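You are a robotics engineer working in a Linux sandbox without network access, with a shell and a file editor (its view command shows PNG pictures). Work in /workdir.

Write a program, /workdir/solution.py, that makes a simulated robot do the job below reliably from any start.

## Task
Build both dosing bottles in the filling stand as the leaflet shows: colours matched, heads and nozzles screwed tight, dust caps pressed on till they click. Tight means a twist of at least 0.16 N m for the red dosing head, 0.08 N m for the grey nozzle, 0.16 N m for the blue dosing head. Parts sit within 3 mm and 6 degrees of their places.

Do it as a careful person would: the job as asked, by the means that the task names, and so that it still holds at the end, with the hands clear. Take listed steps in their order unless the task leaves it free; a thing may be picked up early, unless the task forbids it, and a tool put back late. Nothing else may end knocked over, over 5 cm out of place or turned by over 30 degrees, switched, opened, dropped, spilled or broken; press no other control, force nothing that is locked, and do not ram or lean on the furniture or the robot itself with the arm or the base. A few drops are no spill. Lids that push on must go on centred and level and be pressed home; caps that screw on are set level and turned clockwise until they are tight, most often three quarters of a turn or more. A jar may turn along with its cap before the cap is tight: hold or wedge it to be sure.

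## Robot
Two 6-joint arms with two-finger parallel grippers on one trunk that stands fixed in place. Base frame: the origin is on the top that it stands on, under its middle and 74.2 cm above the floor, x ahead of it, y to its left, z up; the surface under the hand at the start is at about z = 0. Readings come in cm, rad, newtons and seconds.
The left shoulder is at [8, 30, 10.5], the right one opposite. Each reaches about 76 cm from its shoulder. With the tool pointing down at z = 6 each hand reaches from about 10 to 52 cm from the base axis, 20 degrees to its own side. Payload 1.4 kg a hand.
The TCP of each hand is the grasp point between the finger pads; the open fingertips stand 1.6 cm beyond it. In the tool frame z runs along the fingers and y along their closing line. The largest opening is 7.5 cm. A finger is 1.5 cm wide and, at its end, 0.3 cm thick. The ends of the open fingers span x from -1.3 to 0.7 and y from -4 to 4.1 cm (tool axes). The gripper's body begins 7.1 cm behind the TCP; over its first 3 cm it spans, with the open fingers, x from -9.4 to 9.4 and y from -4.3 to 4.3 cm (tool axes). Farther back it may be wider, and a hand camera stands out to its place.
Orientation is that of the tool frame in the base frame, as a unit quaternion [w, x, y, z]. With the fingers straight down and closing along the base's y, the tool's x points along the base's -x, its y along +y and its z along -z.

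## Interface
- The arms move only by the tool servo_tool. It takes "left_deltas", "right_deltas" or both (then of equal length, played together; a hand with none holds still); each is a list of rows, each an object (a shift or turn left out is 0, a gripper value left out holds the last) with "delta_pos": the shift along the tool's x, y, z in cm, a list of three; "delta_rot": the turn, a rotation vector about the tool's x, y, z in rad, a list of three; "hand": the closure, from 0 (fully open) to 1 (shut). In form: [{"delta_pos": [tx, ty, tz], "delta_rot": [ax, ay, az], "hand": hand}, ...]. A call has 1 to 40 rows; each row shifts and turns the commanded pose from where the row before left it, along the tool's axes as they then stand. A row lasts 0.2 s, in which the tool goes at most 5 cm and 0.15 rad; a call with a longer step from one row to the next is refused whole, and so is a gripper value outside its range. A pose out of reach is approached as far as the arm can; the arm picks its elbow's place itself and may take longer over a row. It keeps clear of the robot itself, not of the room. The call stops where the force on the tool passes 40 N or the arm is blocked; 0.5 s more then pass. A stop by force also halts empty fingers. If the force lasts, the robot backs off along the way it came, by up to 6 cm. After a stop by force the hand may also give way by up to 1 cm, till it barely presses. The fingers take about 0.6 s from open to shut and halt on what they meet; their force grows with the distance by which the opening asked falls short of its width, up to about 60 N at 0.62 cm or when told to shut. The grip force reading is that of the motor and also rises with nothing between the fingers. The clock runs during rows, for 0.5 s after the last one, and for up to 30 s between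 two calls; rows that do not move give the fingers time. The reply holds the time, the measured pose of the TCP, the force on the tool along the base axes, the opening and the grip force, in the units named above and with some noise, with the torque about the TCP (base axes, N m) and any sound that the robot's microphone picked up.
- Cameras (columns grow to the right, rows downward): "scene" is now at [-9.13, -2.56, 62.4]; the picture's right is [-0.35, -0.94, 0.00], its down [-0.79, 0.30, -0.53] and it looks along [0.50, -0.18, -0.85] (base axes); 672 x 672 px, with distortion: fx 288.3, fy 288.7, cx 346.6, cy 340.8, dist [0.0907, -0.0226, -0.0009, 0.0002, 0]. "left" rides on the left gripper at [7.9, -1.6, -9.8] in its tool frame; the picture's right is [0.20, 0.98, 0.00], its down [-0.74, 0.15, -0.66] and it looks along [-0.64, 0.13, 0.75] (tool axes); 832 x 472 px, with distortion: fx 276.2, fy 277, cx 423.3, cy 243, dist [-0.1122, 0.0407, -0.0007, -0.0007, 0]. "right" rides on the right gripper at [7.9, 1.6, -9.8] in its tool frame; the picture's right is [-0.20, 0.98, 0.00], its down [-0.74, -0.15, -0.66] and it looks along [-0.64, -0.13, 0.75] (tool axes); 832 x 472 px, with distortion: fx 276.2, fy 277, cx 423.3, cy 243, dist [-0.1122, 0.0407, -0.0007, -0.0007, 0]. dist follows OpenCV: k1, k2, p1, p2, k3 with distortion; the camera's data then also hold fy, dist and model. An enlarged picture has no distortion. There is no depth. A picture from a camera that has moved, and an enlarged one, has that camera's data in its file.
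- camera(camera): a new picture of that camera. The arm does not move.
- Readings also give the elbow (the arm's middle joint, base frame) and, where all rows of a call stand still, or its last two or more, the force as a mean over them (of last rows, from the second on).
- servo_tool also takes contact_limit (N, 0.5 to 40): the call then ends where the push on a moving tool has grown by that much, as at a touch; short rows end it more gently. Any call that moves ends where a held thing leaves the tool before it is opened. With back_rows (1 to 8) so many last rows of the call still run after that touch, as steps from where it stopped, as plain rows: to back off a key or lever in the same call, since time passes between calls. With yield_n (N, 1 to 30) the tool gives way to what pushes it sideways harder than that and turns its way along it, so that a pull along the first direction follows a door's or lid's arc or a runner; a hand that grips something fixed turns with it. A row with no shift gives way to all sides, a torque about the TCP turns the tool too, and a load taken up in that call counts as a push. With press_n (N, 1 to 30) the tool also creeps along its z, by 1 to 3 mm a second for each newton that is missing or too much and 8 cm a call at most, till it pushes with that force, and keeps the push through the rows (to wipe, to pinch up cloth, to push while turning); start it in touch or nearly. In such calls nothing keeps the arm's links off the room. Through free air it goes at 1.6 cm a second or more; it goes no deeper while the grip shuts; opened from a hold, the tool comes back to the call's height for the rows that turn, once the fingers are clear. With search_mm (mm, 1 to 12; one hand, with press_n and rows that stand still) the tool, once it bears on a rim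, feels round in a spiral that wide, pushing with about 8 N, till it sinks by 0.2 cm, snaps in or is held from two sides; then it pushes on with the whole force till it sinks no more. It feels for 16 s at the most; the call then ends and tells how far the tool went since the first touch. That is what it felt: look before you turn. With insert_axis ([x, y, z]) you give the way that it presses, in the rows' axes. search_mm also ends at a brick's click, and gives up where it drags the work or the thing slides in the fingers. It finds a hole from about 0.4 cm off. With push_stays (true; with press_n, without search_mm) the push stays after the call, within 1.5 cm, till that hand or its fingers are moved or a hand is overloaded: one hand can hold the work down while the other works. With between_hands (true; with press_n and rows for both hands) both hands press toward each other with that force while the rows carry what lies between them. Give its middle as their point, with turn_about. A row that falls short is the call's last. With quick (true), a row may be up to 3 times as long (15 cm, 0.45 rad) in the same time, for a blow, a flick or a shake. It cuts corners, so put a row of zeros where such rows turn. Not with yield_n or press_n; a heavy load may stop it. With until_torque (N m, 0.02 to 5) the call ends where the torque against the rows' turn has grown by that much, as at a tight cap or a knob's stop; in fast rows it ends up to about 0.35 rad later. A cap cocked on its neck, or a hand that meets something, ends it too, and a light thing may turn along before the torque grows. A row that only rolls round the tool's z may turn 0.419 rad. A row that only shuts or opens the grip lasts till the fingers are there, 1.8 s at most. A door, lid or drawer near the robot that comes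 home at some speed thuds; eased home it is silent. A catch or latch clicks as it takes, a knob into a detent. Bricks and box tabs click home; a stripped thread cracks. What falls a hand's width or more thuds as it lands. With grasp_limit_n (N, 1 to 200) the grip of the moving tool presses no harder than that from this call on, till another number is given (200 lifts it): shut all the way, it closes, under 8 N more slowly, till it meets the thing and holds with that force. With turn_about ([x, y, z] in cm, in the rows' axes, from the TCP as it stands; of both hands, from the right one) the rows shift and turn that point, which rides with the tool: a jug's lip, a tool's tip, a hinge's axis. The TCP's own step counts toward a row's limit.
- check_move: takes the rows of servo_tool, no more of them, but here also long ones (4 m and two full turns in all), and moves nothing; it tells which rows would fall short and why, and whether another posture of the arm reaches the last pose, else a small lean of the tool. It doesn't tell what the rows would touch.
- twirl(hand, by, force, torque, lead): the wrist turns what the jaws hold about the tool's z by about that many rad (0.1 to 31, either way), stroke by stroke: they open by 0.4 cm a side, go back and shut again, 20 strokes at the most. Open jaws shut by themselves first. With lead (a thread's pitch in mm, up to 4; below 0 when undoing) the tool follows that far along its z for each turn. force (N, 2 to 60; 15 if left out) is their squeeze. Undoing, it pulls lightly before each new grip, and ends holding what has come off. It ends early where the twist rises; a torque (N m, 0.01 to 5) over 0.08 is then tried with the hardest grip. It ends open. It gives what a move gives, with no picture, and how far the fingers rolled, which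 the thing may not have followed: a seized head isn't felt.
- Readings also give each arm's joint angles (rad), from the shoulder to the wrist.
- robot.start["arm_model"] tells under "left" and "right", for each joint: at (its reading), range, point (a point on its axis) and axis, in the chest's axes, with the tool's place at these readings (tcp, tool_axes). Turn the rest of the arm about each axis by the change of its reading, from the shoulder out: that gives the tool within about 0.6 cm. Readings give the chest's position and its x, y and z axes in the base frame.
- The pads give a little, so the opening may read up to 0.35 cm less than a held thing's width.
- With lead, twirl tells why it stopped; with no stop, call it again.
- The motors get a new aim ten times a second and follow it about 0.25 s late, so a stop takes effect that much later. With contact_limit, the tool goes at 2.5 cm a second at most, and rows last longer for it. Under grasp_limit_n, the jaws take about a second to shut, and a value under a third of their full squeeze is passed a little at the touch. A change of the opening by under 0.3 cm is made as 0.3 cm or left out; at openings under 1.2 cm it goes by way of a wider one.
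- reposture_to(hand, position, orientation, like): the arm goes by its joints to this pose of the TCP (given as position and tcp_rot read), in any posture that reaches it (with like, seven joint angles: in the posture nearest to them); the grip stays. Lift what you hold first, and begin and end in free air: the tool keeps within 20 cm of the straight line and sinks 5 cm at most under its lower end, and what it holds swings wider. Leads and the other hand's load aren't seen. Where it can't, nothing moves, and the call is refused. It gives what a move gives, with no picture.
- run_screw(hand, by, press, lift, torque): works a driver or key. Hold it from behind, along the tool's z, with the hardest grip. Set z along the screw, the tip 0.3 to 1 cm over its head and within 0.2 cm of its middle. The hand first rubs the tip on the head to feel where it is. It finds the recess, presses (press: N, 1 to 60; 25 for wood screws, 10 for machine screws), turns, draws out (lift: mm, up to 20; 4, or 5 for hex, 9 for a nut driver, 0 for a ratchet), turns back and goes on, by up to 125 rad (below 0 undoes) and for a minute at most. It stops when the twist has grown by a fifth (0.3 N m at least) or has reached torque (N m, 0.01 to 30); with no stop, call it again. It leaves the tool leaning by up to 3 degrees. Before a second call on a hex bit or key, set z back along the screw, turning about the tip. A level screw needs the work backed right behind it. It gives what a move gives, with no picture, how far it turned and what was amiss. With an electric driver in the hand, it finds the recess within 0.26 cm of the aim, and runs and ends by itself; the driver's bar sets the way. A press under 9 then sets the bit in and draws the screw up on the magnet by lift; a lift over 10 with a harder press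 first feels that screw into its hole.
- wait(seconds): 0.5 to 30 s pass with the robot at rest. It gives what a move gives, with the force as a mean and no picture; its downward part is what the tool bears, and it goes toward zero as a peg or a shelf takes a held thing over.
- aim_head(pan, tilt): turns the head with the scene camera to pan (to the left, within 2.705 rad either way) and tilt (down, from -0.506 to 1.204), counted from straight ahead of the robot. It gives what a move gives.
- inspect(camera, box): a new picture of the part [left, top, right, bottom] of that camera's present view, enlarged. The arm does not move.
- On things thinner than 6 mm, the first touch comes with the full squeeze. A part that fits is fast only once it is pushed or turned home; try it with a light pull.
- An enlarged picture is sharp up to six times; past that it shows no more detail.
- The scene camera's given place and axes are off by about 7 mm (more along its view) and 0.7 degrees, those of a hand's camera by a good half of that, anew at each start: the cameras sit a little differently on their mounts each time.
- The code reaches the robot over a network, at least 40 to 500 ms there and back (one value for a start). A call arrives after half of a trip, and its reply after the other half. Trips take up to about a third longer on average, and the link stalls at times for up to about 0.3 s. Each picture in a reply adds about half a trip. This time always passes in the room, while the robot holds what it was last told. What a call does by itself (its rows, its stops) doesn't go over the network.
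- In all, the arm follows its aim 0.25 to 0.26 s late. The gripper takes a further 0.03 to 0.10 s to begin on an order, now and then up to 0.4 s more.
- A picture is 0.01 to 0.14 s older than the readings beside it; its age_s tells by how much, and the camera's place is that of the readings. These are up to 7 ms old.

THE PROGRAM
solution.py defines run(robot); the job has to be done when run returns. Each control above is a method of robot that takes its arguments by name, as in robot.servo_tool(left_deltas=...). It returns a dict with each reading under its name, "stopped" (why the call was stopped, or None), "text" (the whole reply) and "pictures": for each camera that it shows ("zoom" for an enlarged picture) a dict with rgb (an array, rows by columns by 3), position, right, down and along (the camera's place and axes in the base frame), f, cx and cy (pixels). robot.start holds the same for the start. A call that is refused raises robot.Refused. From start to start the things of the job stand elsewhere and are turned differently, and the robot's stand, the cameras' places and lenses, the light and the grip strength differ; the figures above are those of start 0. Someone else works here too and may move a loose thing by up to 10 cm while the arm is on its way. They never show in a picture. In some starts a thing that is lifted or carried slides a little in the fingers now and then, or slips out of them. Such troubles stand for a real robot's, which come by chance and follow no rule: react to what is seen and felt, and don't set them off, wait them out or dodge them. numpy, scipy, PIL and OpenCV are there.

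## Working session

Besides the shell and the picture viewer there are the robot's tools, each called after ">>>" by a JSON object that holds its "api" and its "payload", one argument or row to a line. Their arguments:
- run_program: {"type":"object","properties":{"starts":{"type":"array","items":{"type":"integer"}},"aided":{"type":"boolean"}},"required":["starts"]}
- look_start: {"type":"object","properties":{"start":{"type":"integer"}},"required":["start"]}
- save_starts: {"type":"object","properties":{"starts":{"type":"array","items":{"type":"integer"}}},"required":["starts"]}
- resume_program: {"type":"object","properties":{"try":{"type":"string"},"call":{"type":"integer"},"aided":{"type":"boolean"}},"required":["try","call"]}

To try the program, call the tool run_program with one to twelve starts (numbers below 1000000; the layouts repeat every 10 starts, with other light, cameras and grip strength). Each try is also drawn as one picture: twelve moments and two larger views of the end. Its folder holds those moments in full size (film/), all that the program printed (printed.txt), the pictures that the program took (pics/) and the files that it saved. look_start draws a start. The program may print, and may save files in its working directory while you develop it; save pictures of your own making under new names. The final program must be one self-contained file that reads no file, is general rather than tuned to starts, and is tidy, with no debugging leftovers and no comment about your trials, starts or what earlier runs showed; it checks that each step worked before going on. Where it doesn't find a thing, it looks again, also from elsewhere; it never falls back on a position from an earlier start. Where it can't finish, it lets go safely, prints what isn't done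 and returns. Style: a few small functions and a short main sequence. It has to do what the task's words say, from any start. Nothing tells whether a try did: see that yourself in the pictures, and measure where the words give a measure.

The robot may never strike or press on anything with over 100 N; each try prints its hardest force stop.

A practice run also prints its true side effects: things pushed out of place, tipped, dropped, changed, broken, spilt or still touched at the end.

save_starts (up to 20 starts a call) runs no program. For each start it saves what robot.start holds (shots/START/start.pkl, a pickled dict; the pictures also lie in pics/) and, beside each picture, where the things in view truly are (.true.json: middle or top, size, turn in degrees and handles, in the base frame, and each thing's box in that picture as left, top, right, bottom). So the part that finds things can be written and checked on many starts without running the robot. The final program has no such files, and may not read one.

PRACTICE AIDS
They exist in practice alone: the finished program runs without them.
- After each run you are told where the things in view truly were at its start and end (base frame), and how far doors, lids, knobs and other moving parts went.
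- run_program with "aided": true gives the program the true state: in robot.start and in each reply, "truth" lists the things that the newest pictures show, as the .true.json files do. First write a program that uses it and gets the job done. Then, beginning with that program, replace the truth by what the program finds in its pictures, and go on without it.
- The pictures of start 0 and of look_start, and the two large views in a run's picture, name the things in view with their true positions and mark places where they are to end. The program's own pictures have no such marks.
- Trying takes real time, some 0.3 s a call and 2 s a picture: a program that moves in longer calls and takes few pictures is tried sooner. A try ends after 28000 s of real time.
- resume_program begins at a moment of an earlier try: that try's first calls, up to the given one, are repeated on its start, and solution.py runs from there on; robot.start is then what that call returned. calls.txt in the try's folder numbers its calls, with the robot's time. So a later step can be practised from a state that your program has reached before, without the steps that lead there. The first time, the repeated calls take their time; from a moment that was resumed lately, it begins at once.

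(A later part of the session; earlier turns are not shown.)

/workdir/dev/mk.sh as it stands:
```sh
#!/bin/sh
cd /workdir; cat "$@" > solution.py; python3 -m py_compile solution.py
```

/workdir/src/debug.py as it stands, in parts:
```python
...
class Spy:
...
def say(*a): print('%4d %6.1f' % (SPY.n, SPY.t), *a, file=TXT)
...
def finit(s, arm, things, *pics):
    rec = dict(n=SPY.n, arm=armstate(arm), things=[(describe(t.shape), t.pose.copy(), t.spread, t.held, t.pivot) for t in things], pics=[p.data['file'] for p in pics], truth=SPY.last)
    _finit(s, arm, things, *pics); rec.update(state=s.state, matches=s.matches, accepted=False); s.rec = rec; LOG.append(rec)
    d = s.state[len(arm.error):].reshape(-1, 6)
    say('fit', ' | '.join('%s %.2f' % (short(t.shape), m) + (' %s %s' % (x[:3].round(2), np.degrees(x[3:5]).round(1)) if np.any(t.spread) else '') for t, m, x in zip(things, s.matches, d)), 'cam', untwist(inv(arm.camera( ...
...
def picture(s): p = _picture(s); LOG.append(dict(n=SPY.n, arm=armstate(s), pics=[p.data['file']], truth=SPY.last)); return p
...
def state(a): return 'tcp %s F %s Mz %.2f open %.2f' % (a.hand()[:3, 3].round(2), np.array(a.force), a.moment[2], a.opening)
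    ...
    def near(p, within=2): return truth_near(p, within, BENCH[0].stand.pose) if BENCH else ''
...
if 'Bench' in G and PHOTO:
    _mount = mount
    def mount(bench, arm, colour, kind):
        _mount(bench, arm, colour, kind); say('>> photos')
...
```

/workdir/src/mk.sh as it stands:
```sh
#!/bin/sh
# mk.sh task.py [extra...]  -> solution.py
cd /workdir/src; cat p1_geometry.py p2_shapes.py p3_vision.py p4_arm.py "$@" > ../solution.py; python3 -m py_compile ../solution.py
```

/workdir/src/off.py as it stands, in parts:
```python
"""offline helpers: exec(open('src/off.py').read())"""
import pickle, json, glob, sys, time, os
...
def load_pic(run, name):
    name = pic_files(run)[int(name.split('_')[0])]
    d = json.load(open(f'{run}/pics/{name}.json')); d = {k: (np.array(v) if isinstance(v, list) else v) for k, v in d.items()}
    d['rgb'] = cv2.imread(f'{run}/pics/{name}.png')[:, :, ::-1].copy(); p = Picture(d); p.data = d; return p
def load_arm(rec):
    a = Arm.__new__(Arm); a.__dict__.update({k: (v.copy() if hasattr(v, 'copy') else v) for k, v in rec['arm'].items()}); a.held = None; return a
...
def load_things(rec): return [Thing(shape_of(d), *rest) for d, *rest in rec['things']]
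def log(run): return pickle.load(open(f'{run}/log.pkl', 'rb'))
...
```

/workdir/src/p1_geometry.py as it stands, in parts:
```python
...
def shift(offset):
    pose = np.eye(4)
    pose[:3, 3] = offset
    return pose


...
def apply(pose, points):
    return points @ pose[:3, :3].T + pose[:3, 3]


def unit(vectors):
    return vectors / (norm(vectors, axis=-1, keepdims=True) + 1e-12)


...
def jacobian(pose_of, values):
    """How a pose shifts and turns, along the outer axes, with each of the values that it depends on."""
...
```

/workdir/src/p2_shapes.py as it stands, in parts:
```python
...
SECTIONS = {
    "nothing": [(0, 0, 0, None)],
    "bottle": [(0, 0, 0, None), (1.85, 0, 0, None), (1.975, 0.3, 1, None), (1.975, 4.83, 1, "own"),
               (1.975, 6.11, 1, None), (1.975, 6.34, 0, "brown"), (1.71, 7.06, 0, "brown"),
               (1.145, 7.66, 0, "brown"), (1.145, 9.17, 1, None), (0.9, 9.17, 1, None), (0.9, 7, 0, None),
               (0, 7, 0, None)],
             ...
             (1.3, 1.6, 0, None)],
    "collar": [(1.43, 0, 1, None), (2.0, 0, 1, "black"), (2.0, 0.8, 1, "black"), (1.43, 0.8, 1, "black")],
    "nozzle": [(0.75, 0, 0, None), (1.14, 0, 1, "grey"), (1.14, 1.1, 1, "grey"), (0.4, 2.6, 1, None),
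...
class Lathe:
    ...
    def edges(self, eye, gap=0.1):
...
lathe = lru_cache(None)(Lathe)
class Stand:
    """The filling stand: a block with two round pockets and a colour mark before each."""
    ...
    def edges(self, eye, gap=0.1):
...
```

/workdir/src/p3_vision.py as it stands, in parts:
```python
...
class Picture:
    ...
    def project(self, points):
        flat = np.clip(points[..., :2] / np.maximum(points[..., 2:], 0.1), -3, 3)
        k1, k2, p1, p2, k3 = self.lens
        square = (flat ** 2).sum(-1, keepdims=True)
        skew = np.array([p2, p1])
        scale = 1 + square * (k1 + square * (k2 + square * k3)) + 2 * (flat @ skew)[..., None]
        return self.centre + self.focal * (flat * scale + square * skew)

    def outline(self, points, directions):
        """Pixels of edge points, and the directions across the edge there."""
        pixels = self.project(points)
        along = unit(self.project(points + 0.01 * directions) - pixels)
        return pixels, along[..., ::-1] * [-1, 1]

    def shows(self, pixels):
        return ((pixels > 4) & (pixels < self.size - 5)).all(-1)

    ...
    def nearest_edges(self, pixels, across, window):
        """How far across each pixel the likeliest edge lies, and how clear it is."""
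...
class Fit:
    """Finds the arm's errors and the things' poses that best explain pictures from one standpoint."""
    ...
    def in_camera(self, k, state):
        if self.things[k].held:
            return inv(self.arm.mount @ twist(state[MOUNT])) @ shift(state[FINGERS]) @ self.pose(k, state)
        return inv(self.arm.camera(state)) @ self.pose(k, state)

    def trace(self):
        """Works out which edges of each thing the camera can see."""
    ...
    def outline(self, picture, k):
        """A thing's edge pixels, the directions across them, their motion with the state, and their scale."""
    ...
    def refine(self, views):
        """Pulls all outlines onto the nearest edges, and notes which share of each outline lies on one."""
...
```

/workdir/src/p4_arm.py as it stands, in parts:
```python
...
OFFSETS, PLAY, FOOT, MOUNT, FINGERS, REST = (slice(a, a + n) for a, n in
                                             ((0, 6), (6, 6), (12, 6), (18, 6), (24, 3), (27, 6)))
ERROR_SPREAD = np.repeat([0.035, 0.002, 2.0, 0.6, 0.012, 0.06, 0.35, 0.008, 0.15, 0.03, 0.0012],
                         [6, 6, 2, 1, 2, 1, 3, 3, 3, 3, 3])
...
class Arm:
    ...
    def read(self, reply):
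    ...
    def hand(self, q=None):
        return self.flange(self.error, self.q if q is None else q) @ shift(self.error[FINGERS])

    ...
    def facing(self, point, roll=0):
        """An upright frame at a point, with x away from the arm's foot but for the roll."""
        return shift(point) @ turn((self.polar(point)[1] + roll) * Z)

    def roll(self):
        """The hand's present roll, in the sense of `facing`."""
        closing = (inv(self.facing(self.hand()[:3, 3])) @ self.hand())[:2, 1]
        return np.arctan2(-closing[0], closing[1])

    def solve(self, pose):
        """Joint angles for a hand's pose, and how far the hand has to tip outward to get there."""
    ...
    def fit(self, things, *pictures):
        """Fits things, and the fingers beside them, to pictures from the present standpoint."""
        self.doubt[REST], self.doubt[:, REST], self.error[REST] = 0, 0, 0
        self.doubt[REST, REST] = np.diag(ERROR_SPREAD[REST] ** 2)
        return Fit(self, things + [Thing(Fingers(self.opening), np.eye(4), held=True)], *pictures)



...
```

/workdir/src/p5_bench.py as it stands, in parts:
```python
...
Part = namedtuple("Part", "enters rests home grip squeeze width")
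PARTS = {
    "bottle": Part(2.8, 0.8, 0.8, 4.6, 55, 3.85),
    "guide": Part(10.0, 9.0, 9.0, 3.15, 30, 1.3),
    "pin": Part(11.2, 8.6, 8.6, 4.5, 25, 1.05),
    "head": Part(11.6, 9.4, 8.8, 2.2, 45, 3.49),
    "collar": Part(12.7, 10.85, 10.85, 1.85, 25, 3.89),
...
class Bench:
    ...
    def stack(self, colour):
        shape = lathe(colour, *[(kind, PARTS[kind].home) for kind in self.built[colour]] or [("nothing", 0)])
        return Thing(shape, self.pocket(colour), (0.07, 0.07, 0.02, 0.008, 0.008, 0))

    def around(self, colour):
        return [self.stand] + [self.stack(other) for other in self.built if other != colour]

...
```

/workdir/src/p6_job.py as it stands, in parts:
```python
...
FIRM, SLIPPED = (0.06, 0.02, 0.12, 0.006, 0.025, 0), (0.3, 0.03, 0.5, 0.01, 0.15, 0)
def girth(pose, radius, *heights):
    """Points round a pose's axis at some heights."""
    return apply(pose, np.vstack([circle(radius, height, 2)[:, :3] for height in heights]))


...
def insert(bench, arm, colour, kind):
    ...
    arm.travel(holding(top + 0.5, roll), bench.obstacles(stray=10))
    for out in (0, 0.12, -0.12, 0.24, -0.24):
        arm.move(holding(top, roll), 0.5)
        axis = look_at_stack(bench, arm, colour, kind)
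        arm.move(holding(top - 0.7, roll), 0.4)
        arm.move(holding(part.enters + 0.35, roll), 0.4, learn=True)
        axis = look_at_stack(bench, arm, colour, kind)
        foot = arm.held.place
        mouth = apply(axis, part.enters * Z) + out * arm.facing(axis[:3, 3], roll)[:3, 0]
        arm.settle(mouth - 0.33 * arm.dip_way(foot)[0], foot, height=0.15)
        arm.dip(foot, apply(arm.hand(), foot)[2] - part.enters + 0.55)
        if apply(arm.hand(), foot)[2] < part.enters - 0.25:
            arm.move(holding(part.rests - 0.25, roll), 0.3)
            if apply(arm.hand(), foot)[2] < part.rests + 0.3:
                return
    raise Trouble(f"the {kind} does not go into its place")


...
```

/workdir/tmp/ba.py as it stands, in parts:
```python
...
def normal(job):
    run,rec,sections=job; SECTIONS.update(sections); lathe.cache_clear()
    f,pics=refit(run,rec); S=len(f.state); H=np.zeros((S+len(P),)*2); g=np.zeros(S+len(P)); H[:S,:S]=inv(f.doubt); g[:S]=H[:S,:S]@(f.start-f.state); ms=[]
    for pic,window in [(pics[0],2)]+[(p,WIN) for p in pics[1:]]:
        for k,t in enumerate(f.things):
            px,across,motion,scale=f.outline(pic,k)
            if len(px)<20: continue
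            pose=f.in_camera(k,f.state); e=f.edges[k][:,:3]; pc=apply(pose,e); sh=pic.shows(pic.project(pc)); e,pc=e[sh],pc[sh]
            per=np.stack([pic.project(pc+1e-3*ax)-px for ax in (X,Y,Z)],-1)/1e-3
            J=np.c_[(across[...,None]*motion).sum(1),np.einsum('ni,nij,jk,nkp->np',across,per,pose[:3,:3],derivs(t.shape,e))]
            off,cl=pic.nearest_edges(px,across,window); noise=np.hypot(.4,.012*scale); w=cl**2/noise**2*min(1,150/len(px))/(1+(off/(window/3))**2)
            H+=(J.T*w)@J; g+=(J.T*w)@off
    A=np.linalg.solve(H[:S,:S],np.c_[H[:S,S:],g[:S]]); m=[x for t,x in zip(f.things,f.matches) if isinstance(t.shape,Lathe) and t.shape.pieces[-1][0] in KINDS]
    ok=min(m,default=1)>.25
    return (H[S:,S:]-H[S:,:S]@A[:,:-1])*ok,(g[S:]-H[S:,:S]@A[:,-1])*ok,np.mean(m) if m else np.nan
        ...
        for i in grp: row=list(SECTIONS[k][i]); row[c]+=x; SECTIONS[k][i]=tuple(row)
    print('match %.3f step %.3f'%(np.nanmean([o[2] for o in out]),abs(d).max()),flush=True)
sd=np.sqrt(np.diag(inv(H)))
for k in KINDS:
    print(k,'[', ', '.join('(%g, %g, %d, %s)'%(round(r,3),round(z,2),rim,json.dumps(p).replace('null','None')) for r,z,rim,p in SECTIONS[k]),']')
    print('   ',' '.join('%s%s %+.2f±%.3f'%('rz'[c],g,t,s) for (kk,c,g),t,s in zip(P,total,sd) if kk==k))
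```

```bash
cd /workdir && python3 - <<'E'
s=open('src/p2_shapes.py').read()
a=s.index('    "bottle": [('); b=s.index('    "collar": [(')
s=s[:a]+'''    "bottle": [(0, 0, 0, None), (1.85, 0, 0, None), (2.01, 0.15, 1, None), (2.01, 4.78, 1, "own"),
               (2.01, 6.08, 1, None), (2.01, 6.25, 0, "brown"), (1.9, 6.7, 0, "brown"), (1.68, 7.1, 0, "brown"),
               (1.15, 7.65, 0, "brown"), (1.15, 8.15, 0, None), (1.22, 8.2, 0, "brown"), (1.22, 9.0, 0, None),
               (1.17, 9.2, 1, None), (0.9, 9.2, 1, None), (0.9, 7, 0, None), (0, 7, 0, None)],
    "guide": [(0.26, 0, 0, None), (0.84, 0, 1, "green"), (0.84, 1.0, 0, None), (1.21, 1.0, 1, None),
              (1.21, 1.3, 1, "green"), (0.69, 1.3, 1, "green"), (0.69, 2.14, 1, None), (0.64, 2.2, 1, "green"),
              (0.42, 2.2, 1, None), (0.275, 2.04, 1, None)],
    "pin": [(0, 0, 0, None), (0.12, 0, 0, None), (0.24, 0.2, 1, None), (0.24, 2.6, 0, None),
            (0.59, 2.6, 1, "steel"), (0.59, 3.5, 1, "steel"), (0.49, 3.6, 1, "steel"), (0.24, 3.6, 1, "steel"),
            (0.24, 5.0, 1, None), (0.12, 5.2, 1, None), (0, 5.2, 0, None)],
    "holder": [(0.32, 0, 0, None), (0.87, 0, 1, None), (0.87, 1.55, 1, None), (0.34, 1.55, 1, None)],
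    "head": [(1.3, 0, 0, None), (1.72, 0, 1, None), (1.72, 0.12, 0, None), (1.78, 0.12, 1, "own"),
             (1.78, 1.78, 1, None), (1.72, 1.78, 0, None), (1.72, 1.95, 1, None), (1.64, 2.03, 0, "white"),
             (1.41, 2.03, 0, None), (1.41, 2.8, 1, None), (1.26, 2.88, 0, "white"), (1.26, 3.82, 1, "white"),
             (1.18, 3.9, 0, "white"), (0.69, 3.9, 0, "white"), (0.69, 5.28, 1, None), (0.6, 5.4, 1, None),
             (0.33, 5.4, 1, None), (0.33, 2.2, 0, None), (1.3, 1.6, 0, None)],
'''+s[b:]
open('src/p2_shapes.py','w').write(s)
E
cat > tmp/gba.py <<'E'
"""global bundle: gba.py kinds... -- runs...  shared calibration per run and arm, SECTIONS and Stand params"""
exec(open('src/off.py').read())
from multiprocessing import Pool
i=sys.argv.index('--'); KINDS=[k for k in sys.argv[1:i] if k!='stand']; RUNS=sys.argv[i+1:]
P=[]
for kind in KINDS:
    rows=SECTIONS[kind]
    for c in (0,1):
        groups=[]
        for i,row in enumerate(rows):
            if groups and rows[i-1][c]==row[c]: groups[-1].append(i)
            else: groups.append([i])
        P+=[(kind,c,g) for g in groups if not (c==0 and rows[g[0]][0]==0)]
SN=['LENGTH','WIDTH','BORE','pocket','MARK','row0','row1','h0','h1','TOP'] if 'stand' in sys.argv else []
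def get_stand(): return np.array([Stand.LENGTH,Stand.WIDTH,Stand.BORE,Stand.POCKETS['blue'],Stand.MARK,*Stand.MARK_ROWS,*Stand.MARK_HEIGHTS,Stand.TOP])
def set_stand(v):
    Stand.LENGTH,Stand.WIDTH,Stand.BORE,p,Stand.MARK=v[:5]; Stand.POCKETS={'red':-p,'blue':p}; Stand.MARK_ROWS=tuple(v[5:7]); Stand.MARK_HEIGHTS=tuple(v[7:9]); Stand.TOP=v[9]
NP=len(P)+len(SN); C=27
def derivs(shape,pts):
    D=np.zeros((len(pts),3,NP))
    if isinstance(shape,Stand) and SN and len(pts):
        e0=shape.edges(None)[:,:3]; idx=norm(pts[:,None]-e0,axis=2).argmin(1); v=get_stand()
        for j in range(len(SN)):
            set_stand(v+1e-7*np.eye(10)[j]); e1=shape.edges(None)[:,:3]
            if len(e1)==len(e0): D[:,:,len(P)+j]=((e1-e0)/1e-7)[idx]
        set_stand(v)
    if not isinstance(shape,Lathe) or not len(pts): return D
    rz=np.c_[norm(pts[:,:2],axis=1),pts[:,2]]; out=unit(pts*[1,1,0]); best=np.full(len(pts),9.)
    for kind,foot in shape.pieces:
        rows=SECTIONS[kind]
        for i in range(len(rows)):
            j=(i+1)%len(rows); a,b=np.array(rows[i][:2])+[0,foot],np.array(rows[j][:2])+[0,foot]
            t=np.clip((rz-a)@(b-a)/((b-a)@(b-a)+1e-12),0,1); d=norm(a+t[:,None]*(b-a)-rz,axis=1); m=d<best-1e-7; best[m]=d[m]; D[m]=0
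            for p,(k,c,g) in enumerate(P):
                if k==kind: D[m,:,p]=(((i in g)*(1-t)+(j in g)*t)[:,None]*(out if c==0 else Z))[m]
    return D
def normal(job):
    run,rec,cal,own,sections,sv,first,WIN=job; SECTIONS.update(sections); lathe.cache_clear(); set_stand(sv)
    arm=load_arm(rec); things=load_things(rec); pics=[load_pic(run,n) for n in rec['pics']]
    for t in things:
        if t.held and isinstance(t.shape,Lathe): t.spread=(.4,.06,.4,.015,.06,0)
        elif isinstance(t.shape,Lathe) and t.spread[0]>=.2: t.spread=(.6,.6,.02,.003,.003,0)
        elif isinstance(t.shape,Lathe) and t.spread[2]==.3: t.spread=(.06,.06,.02,.005,.005,0)
        elif isinstance(t.shape,Lathe): t.spread=(.05,.05,.01,.003,.003,0)
    arm.error=np.r_[cal,np.zeros(6)]; f=Fit.__new__(Fit); f.arm,f.things=arm,things
    f.start=np.r_[arm.error,np.zeros(6*len(things))]; f.doubt=np.diag(np.r_[np.full(C,1e-12),ERROR_SPREAD[REST]**2,np.concatenate([np.square(t.spread)+1e-8 for t in things])])
    f.state=np.r_[cal,own]; f.slopes=[jacobian(lambda s:f.in_camera(k,s),f.state) for k in range(len(things))]; f.trace()
    for w in ((5,4,3,2) if first else (2,)): f.refine([(pics[0],w)])
    for w in (((7,5,4,3) if first else (WIN,WIN)) if pics[1:] else ()): f.refine([(pics[0],2),(pics[1],w)])
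    S=len(f.state); H=np.zeros((S+NP,)*2); g=np.zeros(S+NP); pr=1/np.diag(f.doubt); pr[:C]=0; H[:S,:S]=np.diag(pr); g[:S]=pr*(f.start-f.state)
    for pic,window in [(pics[0],2)]+[(p,WIN) for p in pics[1:]]:
        for k,t in enumerate(f.things):
            px,across,motion,scale=f.outline(pic,k)
            if len(px)<20: continue
            pose=f.in_camera(k,f.state); e=f.edges[k][:,:3]; pc=apply(pose,e); sh=pic.shows(pic.project(pc)); e,pc=e[sh],pc[sh]
            per=np.stack([pic.project(pc+1e-3*ax)-px for ax in (X,Y,Z)],-1)/1e-3
            J=np.c_[(across[...,None]*motion).sum(1),np.einsum('ni,nij,jk,nkp->np',across,per,pose[:3,:3],derivs(t.shape,e),optimize=True)]
            off,cl=pic.nearest_edges(px,across,window); noise=np.hypot(.4,.012*scale); w=cl**2/noise**2*min(1,100/len(px))/(1+(off/(window/3))**2)
            H+=(J.T*w)@J; g+=(J.T*w)@off
    o=np.arange(C,S); k=np.r_[:C,S:S+NP]; A=np.linalg.solve(H[np.ix_(o,o)],np.c_[H[np.ix_(o,k)],g[o]]); ok=f.matches[0]>.3
    return (H[np.ix_(k,k)]-H[np.ix_(k,o)]@A[:,:-1])*ok,(g[k]-H[np.ix_(k,o)]@A[:,-1])*ok,f.state[C:],A*ok,f.matches
recs=[]; CAL={}
for run in RUNS:
    last={}
    for r in log(run):
        if 'things' in r and (r['n'] not in last or r['accepted']): last[r['n']]=r
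        if 'things' in r and r['accepted']: CAL[run,r['arm']['side']]=r['state'][:C].copy()
    rs=list(last.values()); keep=[r for r in rs if not (r['things'][0][3] and rs.index(r)%2)]
    recs+=[(run,r) for r in keep]
print(len(recs),'records'); keys=list(CAL); own=[r['state'][C:].copy() for run,r in recs]
total=np.zeros(NP); SIG=np.array([(.02 if SECTIONS[k][g[0]][c] in(0,max(r[1] for r in SECTIONS[k])) and c else .04 if c==0 else .06) for k,c,g in P]+[.05]*(len(SN)-1)+[.01]*bool(SN)); sv=get_stand()
for it,WIN in enumerate((4,4,4,3,3,3)):
    with Pool(2) as pool: out=pool.map(normal,[(run,r,CAL[run,r['arm']['side']],o,SECTIONS,sv,it==0,WIN) for (run,r),o in zip(recs,own)],4)
    N=C*len(keys); H=np.zeros((N+NP,)*2); g=np.zeros(N+NP); idx=[np.r_[C*keys.index((run,r['arm']['side']))+np.arange(C),N:N+NP] for run,r in recs]
    for o,ix in zip(out,idx): H[np.ix_(ix,ix)]+=o[0]; g[ix]+=o[1]
    pr=np.r_[np.tile(ERROR_SPREAD[:C]**-2.,len(keys)),SIG**-2.]; H+=np.diag(pr); g-=pr*np.r_[np.concatenate([CAL[k] for k in keys]),total]
    d=np.linalg.solve(H,g); total+=d[N:]
    for j,k in enumerate(keys): CAL[k]+=d[C*j:C*j+C]
    own=[o[2]+o[3][:,-1]-o[3][:,:-1]@d[ix] for o,ix in zip(out,idx)]
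    for (k,c,grp),x in zip(P,d[N:]):
        for i in grp: row=list(SECTIONS[k][i]); row[c]+=x; SECTIONS[k][i]=tuple(row)
    if SN: sv=sv+d[N+len(P):]
    print('match %.3f step %.3f'%(np.mean([o[4][0] for o in out]),abs(d[N:]).max()),flush=True)
sd=np.sqrt(np.diag(inv(H)))[N:]
for k in KINDS:
    print(k,'[', ', '.join('(%g, %g, %d, %s)'%(round(r,3),round(z,2),rim,json.dumps(p).replace('null','None')) for r,z,rim,p in SECTIONS[k]),']')
    print('   ',' '.join('%s%s %+.2f%s'%('rz'[c],g[0],t,'?'*(s>.015)) for (kk,c,g),t,s in zip(P,total,sd) if kk==k))
if SN: print(dict(zip(SN,sv.round(3).tolist())))
for k in keys: print(k,CAL[k].round(3))
by={}
for (run,r),o,x in zip(recs,out,own):
    d,_,sp,held,_=r['things'][0]; by.setdefault((d[0] if d[0]!='lathe' else d[2][-1][0],'held' if held else 'loose' if sp[0]>=.2 else 'seated'),[]).append(np.r_[o[4][0],x[6:12],x[:3]])
for k,v in sorted(by.items()): print(k,len(v),np.mean(v,0).round(3),'rest sd',np.std(v,0)[7:].round(3))
pickle.dump((SECTIONS,sv,CAL),open('tmp/gba.pkl','wb'))
E
time OMP_NUM_THREADS=1 python3 tmp/gba.py stand bottle guide pin head holder -- runs/034_start23
```

```text
70 records
match 0.639 step 0.083
match 0.635 step 0.069
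match 0.655 step 0.057
match 0.622 step 0.032
match 0.619 step 0.030
match 0.619 step 0.025
bottle [ (0, 0, 0, None), (1.85, 0, 0, None), (2.008, 0.18, 1, None), (2.008, 4.77, 1, "own"), (2.008, 6.07, 1, None), (2.008, 6.04, 0, "brown"), (1.894, 6.67, 0, "brown"), (1.668, 7.1, 0, "brown"), (1.166, 7.64, 0, "brown"), (1.166, 8.11, 0, None), (1.233, 8.16, 0, "brown"), (1.233, 8.77, 0, None), (1.175, 9.14, 1, None), (0.904, 9.14, 1, None), (0.904, 7, 0, None), (0, 7, 0, None) ]Traceback (most recent call last):
  File "/workdir/tmp/gba.py", line 87, in <module>
    print('   ',' '.join('%s%s %+.2f%s'%('rz'[c],g[0],t,'?'*(s>.015)) for (kk,c,g),t,s in zip(P,total,sd) if kk==k))
                ~~~~~~~~^^^^^^^^^^^^^^^^^^^^^^^^^^^^^^^^^^^^^^^^^^^^^^^^^^^^^^^^^^^^^^^^^^^^^^^^^^^^^^^^^^^^^^^^^^^
  File "/workdir/tmp/gba.py", line 87, in <genexpr>
    print('   ',' '.join('%s%s %+.2f%s'%('rz'[c],g[0],t,'?'*(s>.015)) for (kk,c,g),t,s in zip(P,total,sd) if kk==k))
                                                        ~~~^^~~~~~~~
TypeError: can't multiply sequence by non-int of type 'numpy.bool'

real	0m47.416s
user	1m25.852s
sys	0m4.991s
```

```bash
cd /workdir && sed -i "s/'?'\*(s>.015)/'?'*int(s>.015)/" tmp/gba.py && python3 - <<'E'
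s=open('src/p2_shapes.py').read()
s=s.replace('(2.01, 6.08, 1, None), (2.01, 6.25, 0, "brown"), (1.9, 6.7','(2.01, 6.08, 1, "brown"), (1.9, 6.67').replace("(1.22, 9.0, 0, None)","(1.23, 8.8, 0, None)").replace("(1.22, 8.2,","(1.23, 8.2,")
open('src/p2_shapes.py','w').write(s)
E
sh src/mk.sh p5_bench.py p6_job.py debug.py; OMP_NUM_THREADS=1 python3 tmp/gba.py stand bottle guide pin head holder -- runs/034_start23
```

```text
70 records
match 0.642 step 0.069
match 0.635 step 0.030
match 0.654 step 0.026
match 0.621 step 0.022
match 0.618 step 0.018
match 0.618 step 0.022
bottle [ (0, 0, 0, None), (1.85, 0, 0, None), (2.008, 0.17, 1, None), (2.008, 4.77, 1, "own"), (2.008, 6.07, 1, "brown"), (1.878, 6.68, 0, "brown"), (1.678, 7.09, 0, "brown"), (1.166, 7.63, 0, "brown"), (1.166, 8.11, 0, None), (1.234, 8.16, 0, "brown"), (1.234, 8.72, 0, None), (1.173, 9.14, 1, None), (0.905, 9.14, 1, None), (0.905, 7, 0, None), (0, 7, 0, None) ]
    r1 -0.00? r2 -0.00 r5 -0.02 r6 -0.00 r7 +0.02 r9 +0.00 r11 +0.00 r12 +0.01 z0 +0.00? z2 +0.02 z3 -0.01 z4 -0.01 z5 +0.01? z6 -0.01? z7 -0.02? z8 -0.04? z9 -0.04? z10 -0.08? z11 -0.06 z13 +0.00?
guide [ (0.26, 0.03, 0, None), (0.839, 0.03, 1, "green"), (0.839, 0.97, 0, None), (1.215, 0.97, 1, None), (1.215, 1.27, 1, "green"), (0.692, 1.27, 1, "green"), (0.692, 2.13, 1, None), (0.647, 2.19, 1, "green"), (0.424, 2.19, 1, None), (0.275, 2.03, 1, None) ]
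    r0 -0.00? r1 -0.00 r3 +0.01 r5 +0.00 r7 +0.01 r8 +0.00 r9 +0.00 z0 +0.03 z2 -0.03 z4 -0.03 z6 -0.01 z7 -0.01 z9 -0.01
pin [ (0, -0, 0, None), (0.131, -0, 0, None), (0.244, 0.17, 1, None), (0.244, 2.58, 0, None), (0.594, 2.58, 1, "steel"), (0.594, 3.49, 1, "steel"), (0.495, 3.61, 1, "steel"), (0.245, 3.61, 1, "steel"), (0.245, 5, 1, None), (0.116, 5.2, 1, None), (0, 5.2, 0, None) ]
    r1 +0.01? r2 +0.00 r4 +0.00 r6 +0.00 r7 +0.00 r9 -0.00 z0 -0.00? z2 -0.03? z3 -0.02 z5 -0.01 z6 +0.01 z8 -0.00 z9 +0.00
head [ (1.3, 0.15, 0, None), (1.77, 0.15, 1, None), (1.77, 0.16, 0, None), (1.774, 0.16, 1, "own"), (1.774, 1.82, 1, None), (1.753, 1.82, 0, None), (1.753, 1.89, 1, None), (1.638, 2.03, 0, "white"), (1.4, 2.03, 0, None), (1.4, 2.9, 1, None), (1.247, 2.88, 0, "white"), (1.247, 3.9, 1, "white"), (1.18, 3.9, 0, "white"), (0.742, 3.9, 0, "white"), (0.742, 5.28, 1, None), (0.646, 5.4, 1, None), (0.331, 5.4, 1, None), (0.331, 2.2, 0, None), (1.3, 1.6, 0, None) ]
    r0 +0.00? r1 +0.05 r3 -0.01 r5 +0.03 r7 -0.00? r8 -0.01 r10 -0.01 r12 +0.00? r13 +0.05 r15 +0.05 r16 +0.00 r18 +0.00? z0 +0.15 z2 +0.04 z4 +0.04 z6 -0.06 z7 -0.00? z9 +0.10 z10 -0.00? z11 +0.08 z12 +0.00? z14 +0.00 z15 +0.00 z17 +0.00? z18 +0.00?
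holder [ (0.32, 0.01, 0, None), (0.893, 0.01, 1, None), (0.893, 1.54, 1, None), (0.352, 1.54, 1, None) ]
    r0 -0.00? r1 +0.02 r3 +0.01 z0 +0.01 z2 -0.01
{'LENGTH': 9.906, 'WIDTH': 3.567, 'BORE': 2.106, 'pocket': 5.575, 'MARK': 1.8, 'row0': -2.462, 'row1': -3.372, 'h0': 0.667, 'h1': 2.236, 'TOP': 2.822}
('runs/034_start23', 'right') [ 0.007  0.011  0.007 -0.043 -0.02   0.041  0.003  0.001  0.001  0.001  0.001  0.    -1.884 -0.516 -0.178 -0.004 -0.019  0.021 -0.056  0.407  0.018  0.005 -0.    -0.006  0.007 -0.014 -0.29 ]
('bottle', 'held') 6 [ 0.645  0.126 -0.012  0.021 -0.003 -0.015 -0.     0.009 -0.025 -0.005] rest sd [0.025 0.029 0.014]
('bottle', 'loose') 4 [ 0.585  0.219 -0.04   0.023 -0.001 -0.004 -0.     0.011  0.     0.05 ] rest sd [0.012 0.001 0.055]
('bottle', 'seated') 6 [ 0.574 -0.002 -0.052  0.015  0.002  0.     0.     0.002  0.009  0.001] rest sd [0.032 0.04  0.031]
('guide', 'held') 2 [ 0.583  0.109  0.002 -0.056 -0.003  0.013  0.     0.026  0.009 -0.005] rest sd [0.002 0.007 0.011]
('guide', 'loose') 4 [ 0.445  0.131 -0.047 -0.    -0.    -0.001  0.     0.     0.    -0.001] rest sd [0.003 0.    0.015]
('guide', 'seated') 8 [ 0.737  0.001 -0.029 -0.003  0.002 -0.    -0.     0.01  -0.007  0.015] rest sd [0.029 0.014 0.028]
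('head', 'held') 6 [ 0.662 -0.127  0.019  0.08   0.001  0.012 -0.    -0.01  -0.008 -0.006] rest sd [0.033 0.019 0.011]
('head', 'loose') 4 [ 0.514  0.09   0.01   0.009 -0.002 -0.001 -0.     0.004  0.     0.02 ] rest sd [0.007 0.    0.036]
('head', 'seated') 4 [ 0.475 -0.082  0.046  0.001  0.    -0.005  0.     0.022 -0.027  0.017] rest sd [0.005 0.028 0.029]
('pin', 'held') 2 [ 0.823  0.181  0.006 -0.085 -0.002 -0.002  0.     0.025 -0.003  0.022] rest sd [0.022 0.028 0.024]
('pin', 'loose') 4 [ 0.578  0.142 -0.04  -0.    -0.    -0.003  0.     0.    -0.    -0.   ] rest sd [0.004 0.    0.02 ]
('pin', 'seated') 8 [ 0.613 -0.008 -0.023 -0.004  0.001  0.001 -0.     0.015  0.013  0.023] rest sd [0.033 0.045 0.047]
('stand', 'seated') 12 [ 0.664  0.    -0.    -0.    -0.     0.    -0.    -0.038  0.015 -0.054] rest sd [0.054 0.025 0.022]
```

```bash
cd /workdir && python3 - <<'E'
s=open('src/p2_shapes.py').read()
a=s.index('    "bottle": [('); b=s.index('    "collar": [(')
s=s[:a]+'''    "bottle": [(0, 0, 0, None), (1.85, 0, 0, None), (2.008, 0.17, 1, None), (2.008, 4.77, 1, "own"),
               (2.008, 6.07, 1, "brown"), (1.878, 6.68, 0, "brown"), (1.678, 7.09, 0, "brown"),
               (1.166, 7.63, 0, "brown"), (1.166, 8.11, 0, None), (1.234, 8.16, 0, "brown"), (1.234, 8.72, 0, None),
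               (1.173, 9.14, 1, None), (0.905, 9.14, 1, None), (0.905, 7, 0, None), (0, 7, 0, None)],
    "guide": [(0.26, 0.03, 0, None), (0.839, 0.03, 1, "green"), (0.839, 0.97, 0, None), (1.215, 0.97, 1, None),
              (1.215, 1.27, 1, "green"), (0.692, 1.27, 1, "green"), (0.692, 2.13, 1, None),
              (0.647, 2.19, 1, "green"), (0.424, 2.19, 1, None), (0.275, 2.03, 1, None)],
    "pin": [(0, 0, 0, None), (0.13, 0, 0, None), (0.244, 0.17, 1, None), (0.244, 2.58, 0, None),
            (0.594, 2.58, 1, "steel"), (0.594, 3.49, 1, "steel"), (0.495, 3.61, 1, "steel"),
            (0.245, 3.61, 1, "steel"), (0.245, 5.0, 1, None), (0.116, 5.2, 1, None), (0, 5.2, 0, None)],
    "holder": [(0.32, 0, 0, None), (0.893, 0, 1, None), (0.893, 1.54, 1, None), (0.352, 1.54, 1, None)],
    "head": [(1.3, 0, 0, None), (1.65, 0, 0, None), (1.774, 0.15, 1, "own"), (1.774, 1.83, 1, None),
             (1.64, 2.03, 0, "white"), (1.4, 2.03, 0, None), (1.4, 2.88, 1, None), (1.247, 2.88, 0, "white"),
             (1.247, 3.89, 1, "white"), (0.742, 3.89, 0, "white"), (0.742, 5.28, 1, None), (0.646, 5.4, 1, None),
             (0.331, 5.4, 1, None), (0.331, 3.7, 0, None), (1.3, 1.6, 0, None)],
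'''+s[b:]
open('src/p2_shapes.py','w').write(s)
s=open('src/p5_bench.py').read()
s=s.replace('"head": Part(11.6,','"head": Part(10.3,')
open('src/p5_bench.py','w').write(s)
s=open('src/p6_job.py').read()
s=s.replace("""        mouth = apply(axis, part.enters * Z) + out * arm.facing(axis[:3, 3], roll)[:3, 0]
""","""        axis = shift(out * arm.facing(axis[:3, 3], roll)[:3, 0]) @ axis
        mouth = apply(axis, part.enters * Z)
""")
open('src/p6_job.py','w').write(s)
s=open('src/debug.py').read()
s=s.replace("    _mount = mount\n","""    _insert = insert
    def insert(bench, arm, colour, kind):
        _insert(bench, arm, colour, kind)
        stack, wide, held = bench.stack(colour), arm.picture(), arm.held
        zoom = arm.zoom(wide, np.vstack([girth(arm.hand() @ held.pose, held.shape.radius, 0, held.shape.height), girth(stack.pose, 2, PARTS[kind].enters - 1.5)]))
        held.spread = FIRM; fit = arm.fit([held, stack, *bench.around(colour)], wide, zoom); fit.rec['resting'] = PARTS[kind].rests
        foot = (inv(fit.in_camera(1, fit.state)) @ fit.in_camera(0, fit.state))[:3, 3] - PARTS[kind].rests * Z
        say('RESTING', kind, 'out/side/up', (inv(arm.facing(stack.place, arm.roll()))[:3, :3] @ stack.pose[:3, :3] @ foot).round(2), 'Fz', arm.force[2], near(stack.place, 2.5).split(';')[-1])
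    _mount = mount
""")
open('src/debug.py','w').write(s)
E
sh src/mk.sh p5_bench.py p6_job.py debug.py
```

```text
(no output)
```

>>> {"api": "run_program", "payload": {
  "starts": [23,25],
  "aided": true
}}

```text
start 23: the program crashed; ended at 1177 s after 831 calls; force stops 0; side effects: dh collar0 is still touched; picture: runs/035_start23/film.png
truly, at the start (base frame, cm): filling stand middle [21.6, -38.4, 1.4], turned -122.0 degrees; iron oxide bottle middle [21.0, -2.6, 5.0], turned -84.0 degrees; pin guide middle [15.6, -15.2, 1.5], turned -84.0 degrees; dosing pin middle [21.8, -8.6, 3.0], turned -84.0 degrees; hanger collar middle [14.5, -3.3, 0.8], turned -84.0 degrees; cobalt oxide bottle middle [19.0, -75.0, 5.0], turned -103.0 degrees; pin guide middle [15.2, -61.8, 1.5], turned -103.0 degrees; dosing pin middle [20.5, -69.2, 3.0], turned -103.0 degrees; hanger collar middle [12.6, -73.5, 0.8], turned -103.0 degrees; red dosing head middle [22.8, -20.6, 3.1], turned 96.0 degrees; grey nozzle middle [16.2, -21.2, 1.7], turned 96.0 degrees; red dust cap middle [15.0, -9.3, 2.5], turned 96.0 degrees; blue dosing head middle [23.0, -57.4, 3.1], turned 77.0 degrees; grey nozzle middle [16.5, -55.9, 1.7], turned 77.0 degrees; blue dust cap middle [13.9, -67.7, 2.5], turned 77.0 degrees; dosing bottle leaflet middle [44.6, -28.7, 13.3], turned -90.0 degrees
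truly, at the end (base frame, cm): filling stand middle [21.6, -38.4, 1.4], turned -122.0 degrees; iron oxide bottle middle [24.6, -33.7, 5.4], turned 73.0 degrees; hanger collar middle [24.4, -34.2, 13.1], turned -140.0 degrees; cobalt oxide bottle middle [18.7, -43.2, 5.4], turned 152.0 degrees; hanger collar middle [12.6, -73.5, 0.8], turned -103.0 degrees; red dosing head middle [24.7, -33.8, 11.5], turned -75.0 degrees; grey nozzle middle [16.2, -21.2, 1.7], turned 96.0 degrees; red dust cap middle [15.0, -9.3, 2.5], turned 96.0 degrees; blue dosing head middle [18.7, -43.2, 11.5], turned -29.0 degrees; grey nozzle middle [16.5, -55.9, 1.7], turned 77.0 degrees; dosing bottle leaflet middle [44.6, -28.7, 13.3], turned -90.0 degrees; grey head tray middle [18.7, -11.9, 1.0], turned -84.0 degrees; beige head tray middle [17.9, -65.5, 1.0], turned -103.0 degrees; towel middle [32.5, 18.2, 1.7], its own corners [[28.6, 10.9, 0.1], [24.9, 20.5, 0.1], [29.6, 32.8, 0.1], [45.9, 15.1, 0.1]], 34% lying open
Traceback (most recent call last):
  File "solution.py", line 1245, in run
    try: _run(SPY)
         ~~~~^^^^^
  File "solution.py", line 1137, in run
    mount(bench, workers[colour], colour, kind)
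    ~~~~~^^^^^^^^^^^^^^^^^^^^^^^^^^^^^^^^^^^^^^
  File "solution.py", line 1233, in mount
    _mount(bench, arm, colour, kind); say('>> photos')
    ~~~~~~^^^^^^^^^^^^^^^^^^^^^^^^^^
  File "solution.py", line 1197, in g
    try: r = f(*a, **k)
             ~^^^^^^^^^
  File "solution.py", line 1123, in mount
    insert(bench, arm, colour, kind)
    ~~~~~~^^^^^^^^^^^^^^^^^^^^^^^^^^
  File "solution.py", line 1225, in insert
    _insert(bench, arm, colour, kind)
    ~~~~~~~^^^^^^^^^^^^^^^^^^^^^^^^^^
  File "solution.py", line 1197, in g
    try: r = f(*a, **k)
             ~^^^^^^^^^
  File "solution.py", line 1049, in insert
    raise Trouble(f"the {kind} does not go into its place")
<run_path>.Trouble: the collar does not go into its place

start 25: the program crashed; ended at 1339 s after 849 calls; force stops 0; side effects: dh collar0 is still touched; dh collar0 does not stay where it was left; picture: runs/035_start25/film.png
truly, at the start (base frame, cm): filling stand middle [23.9, -30.3, 1.4], turned -94.0 degrees; iron oxide bottle middle [17.3, 8.0, 5.0], turned -87.0 degrees; pin guide middle [11.3, -4.3, 1.5], turned -87.0 degrees; dosing pin middle [17.8, 2.0, 3.0], turned -87.0 degrees; hanger collar middle [10.7, 7.7, 0.8], turned -87.0 degrees; cobalt oxide bottle middle [21.8, -65.8, 5.0], turned -97.0 degrees; pin guide middle [16.6, -53.2, 1.5], turned -97.0 degrees; dosing pin middle [22.7, -59.9, 3.0], turned -97.0 degrees; hanger collar middle [15.3, -65.1, 0.8], turned -97.0 degrees; red dosing head middle [18.2, -10.0, 3.1], turned 93.0 degrees; grey nozzle middle [11.6, -10.3, 1.7], turned 93.0 degrees; red dust cap middle [11.0, 1.7, 2.5], turned 93.0 degrees; blue dosing head middle [23.9, -48.0, 3.1], turned 83.0 degrees; grey nozzle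 middle [17.3, -47.2, 1.7], turned 83.0 degrees; blue dust cap middle [16.0, -59.1, 2.5], turned 83.0 degrees; towel middle [32.5, 28.2, 1.7], its own corners [[28.6, 20.9, 0.1], [24.9, 30.5, 0.1], [29.6, 42.8, 0.1], [45.9, 25.1, 0.1]], 34% lying open
truly, at the end (base frame, cm): filling stand middle [23.9, -30.3, 1.4], turned -94.0 degrees; iron oxide bottle middle [24.3, -24.5, 5.4], turned 5.0 degrees; hanger collar middle [24.5, -24.6, 12.2], turned -163.0 degrees; cobalt oxide bottle middle [23.5, -35.9, 5.4], turned 139.0 degrees; hanger collar middle [15.2, -65.0, 0.8], turned -97.0 degrees; red dosing head middle [24.3, -24.4, 11.6], turned -161.0 degrees; grey nozzle middle [11.6, -10.3, 1.7], turned 93.0 degrees; red dust cap middle [11.0, 1.7, 2.5], turned 93.0 degrees; blue dosing head middle [23.5, -35.9, 11.5], turned -62.0 degrees; grey nozzle middle [17.3, -47.1, 1.7], turned 83.0 degrees; blue dust cap middle [15.9, -59.1, 2.5], turned 83.0 degrees; dosing bottle leaflet middle [46.8, -36.5, 13.3], turned -90.0 degrees; grey head tray middle [14.5, -1.1, 1.0], turned -87.0 degrees; towel middle [32.5, 28.2, 1.7], its own corners [[28.6, 20.9, 0.1], [24.9, 30.5, 0.1], [29.6, 42.8, 0.1], [45.9, 25.1, 0.1]], 34% lying open; beige head tray middle [19.6, -56.5, 1.0], turned -97.0 degrees
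Traceback (most recent call last):
  File "solution.py", line 1245, in run
    try: _run(SPY)
         ~~~~^^^^^
  File "solution.py", line 1137, in run
    mount(bench, workers[colour], colour, kind)
    ~~~~~^^^^^^^^^^^^^^^^^^^^^^^^^^^^^^^^^^^^^^
  File "solution.py", line 1233, in mount
    _mount(bench, arm, colour, kind); say('>> photos')
    ~~~~~~^^^^^^^^^^^^^^^^^^^^^^^^^^
  File "solution.py", line 1197, in g
    try: r = f(*a, **k)
             ~^^^^^^^^^
  File "solution.py", line 1123, in mount
    insert(bench, arm, colour, kind)
    ~~~~~~^^^^^^^^^^^^^^^^^^^^^^^^^^
  File "solution.py", line 1225, in insert
    _insert(bench, arm, colour, kind)
    ~~~~~~~^^^^^^^^^^^^^^^^^^^^^^^^^^
  File "solution.py", line 1197, in g
    try: r = f(*a, **k)
             ~^^^^^^^^^
  File "solution.py", line 1049, in insert
    raise Trouble(f"the {kind} does not go into its place")
<run_path>.Trouble: the collar does not go into its place
```

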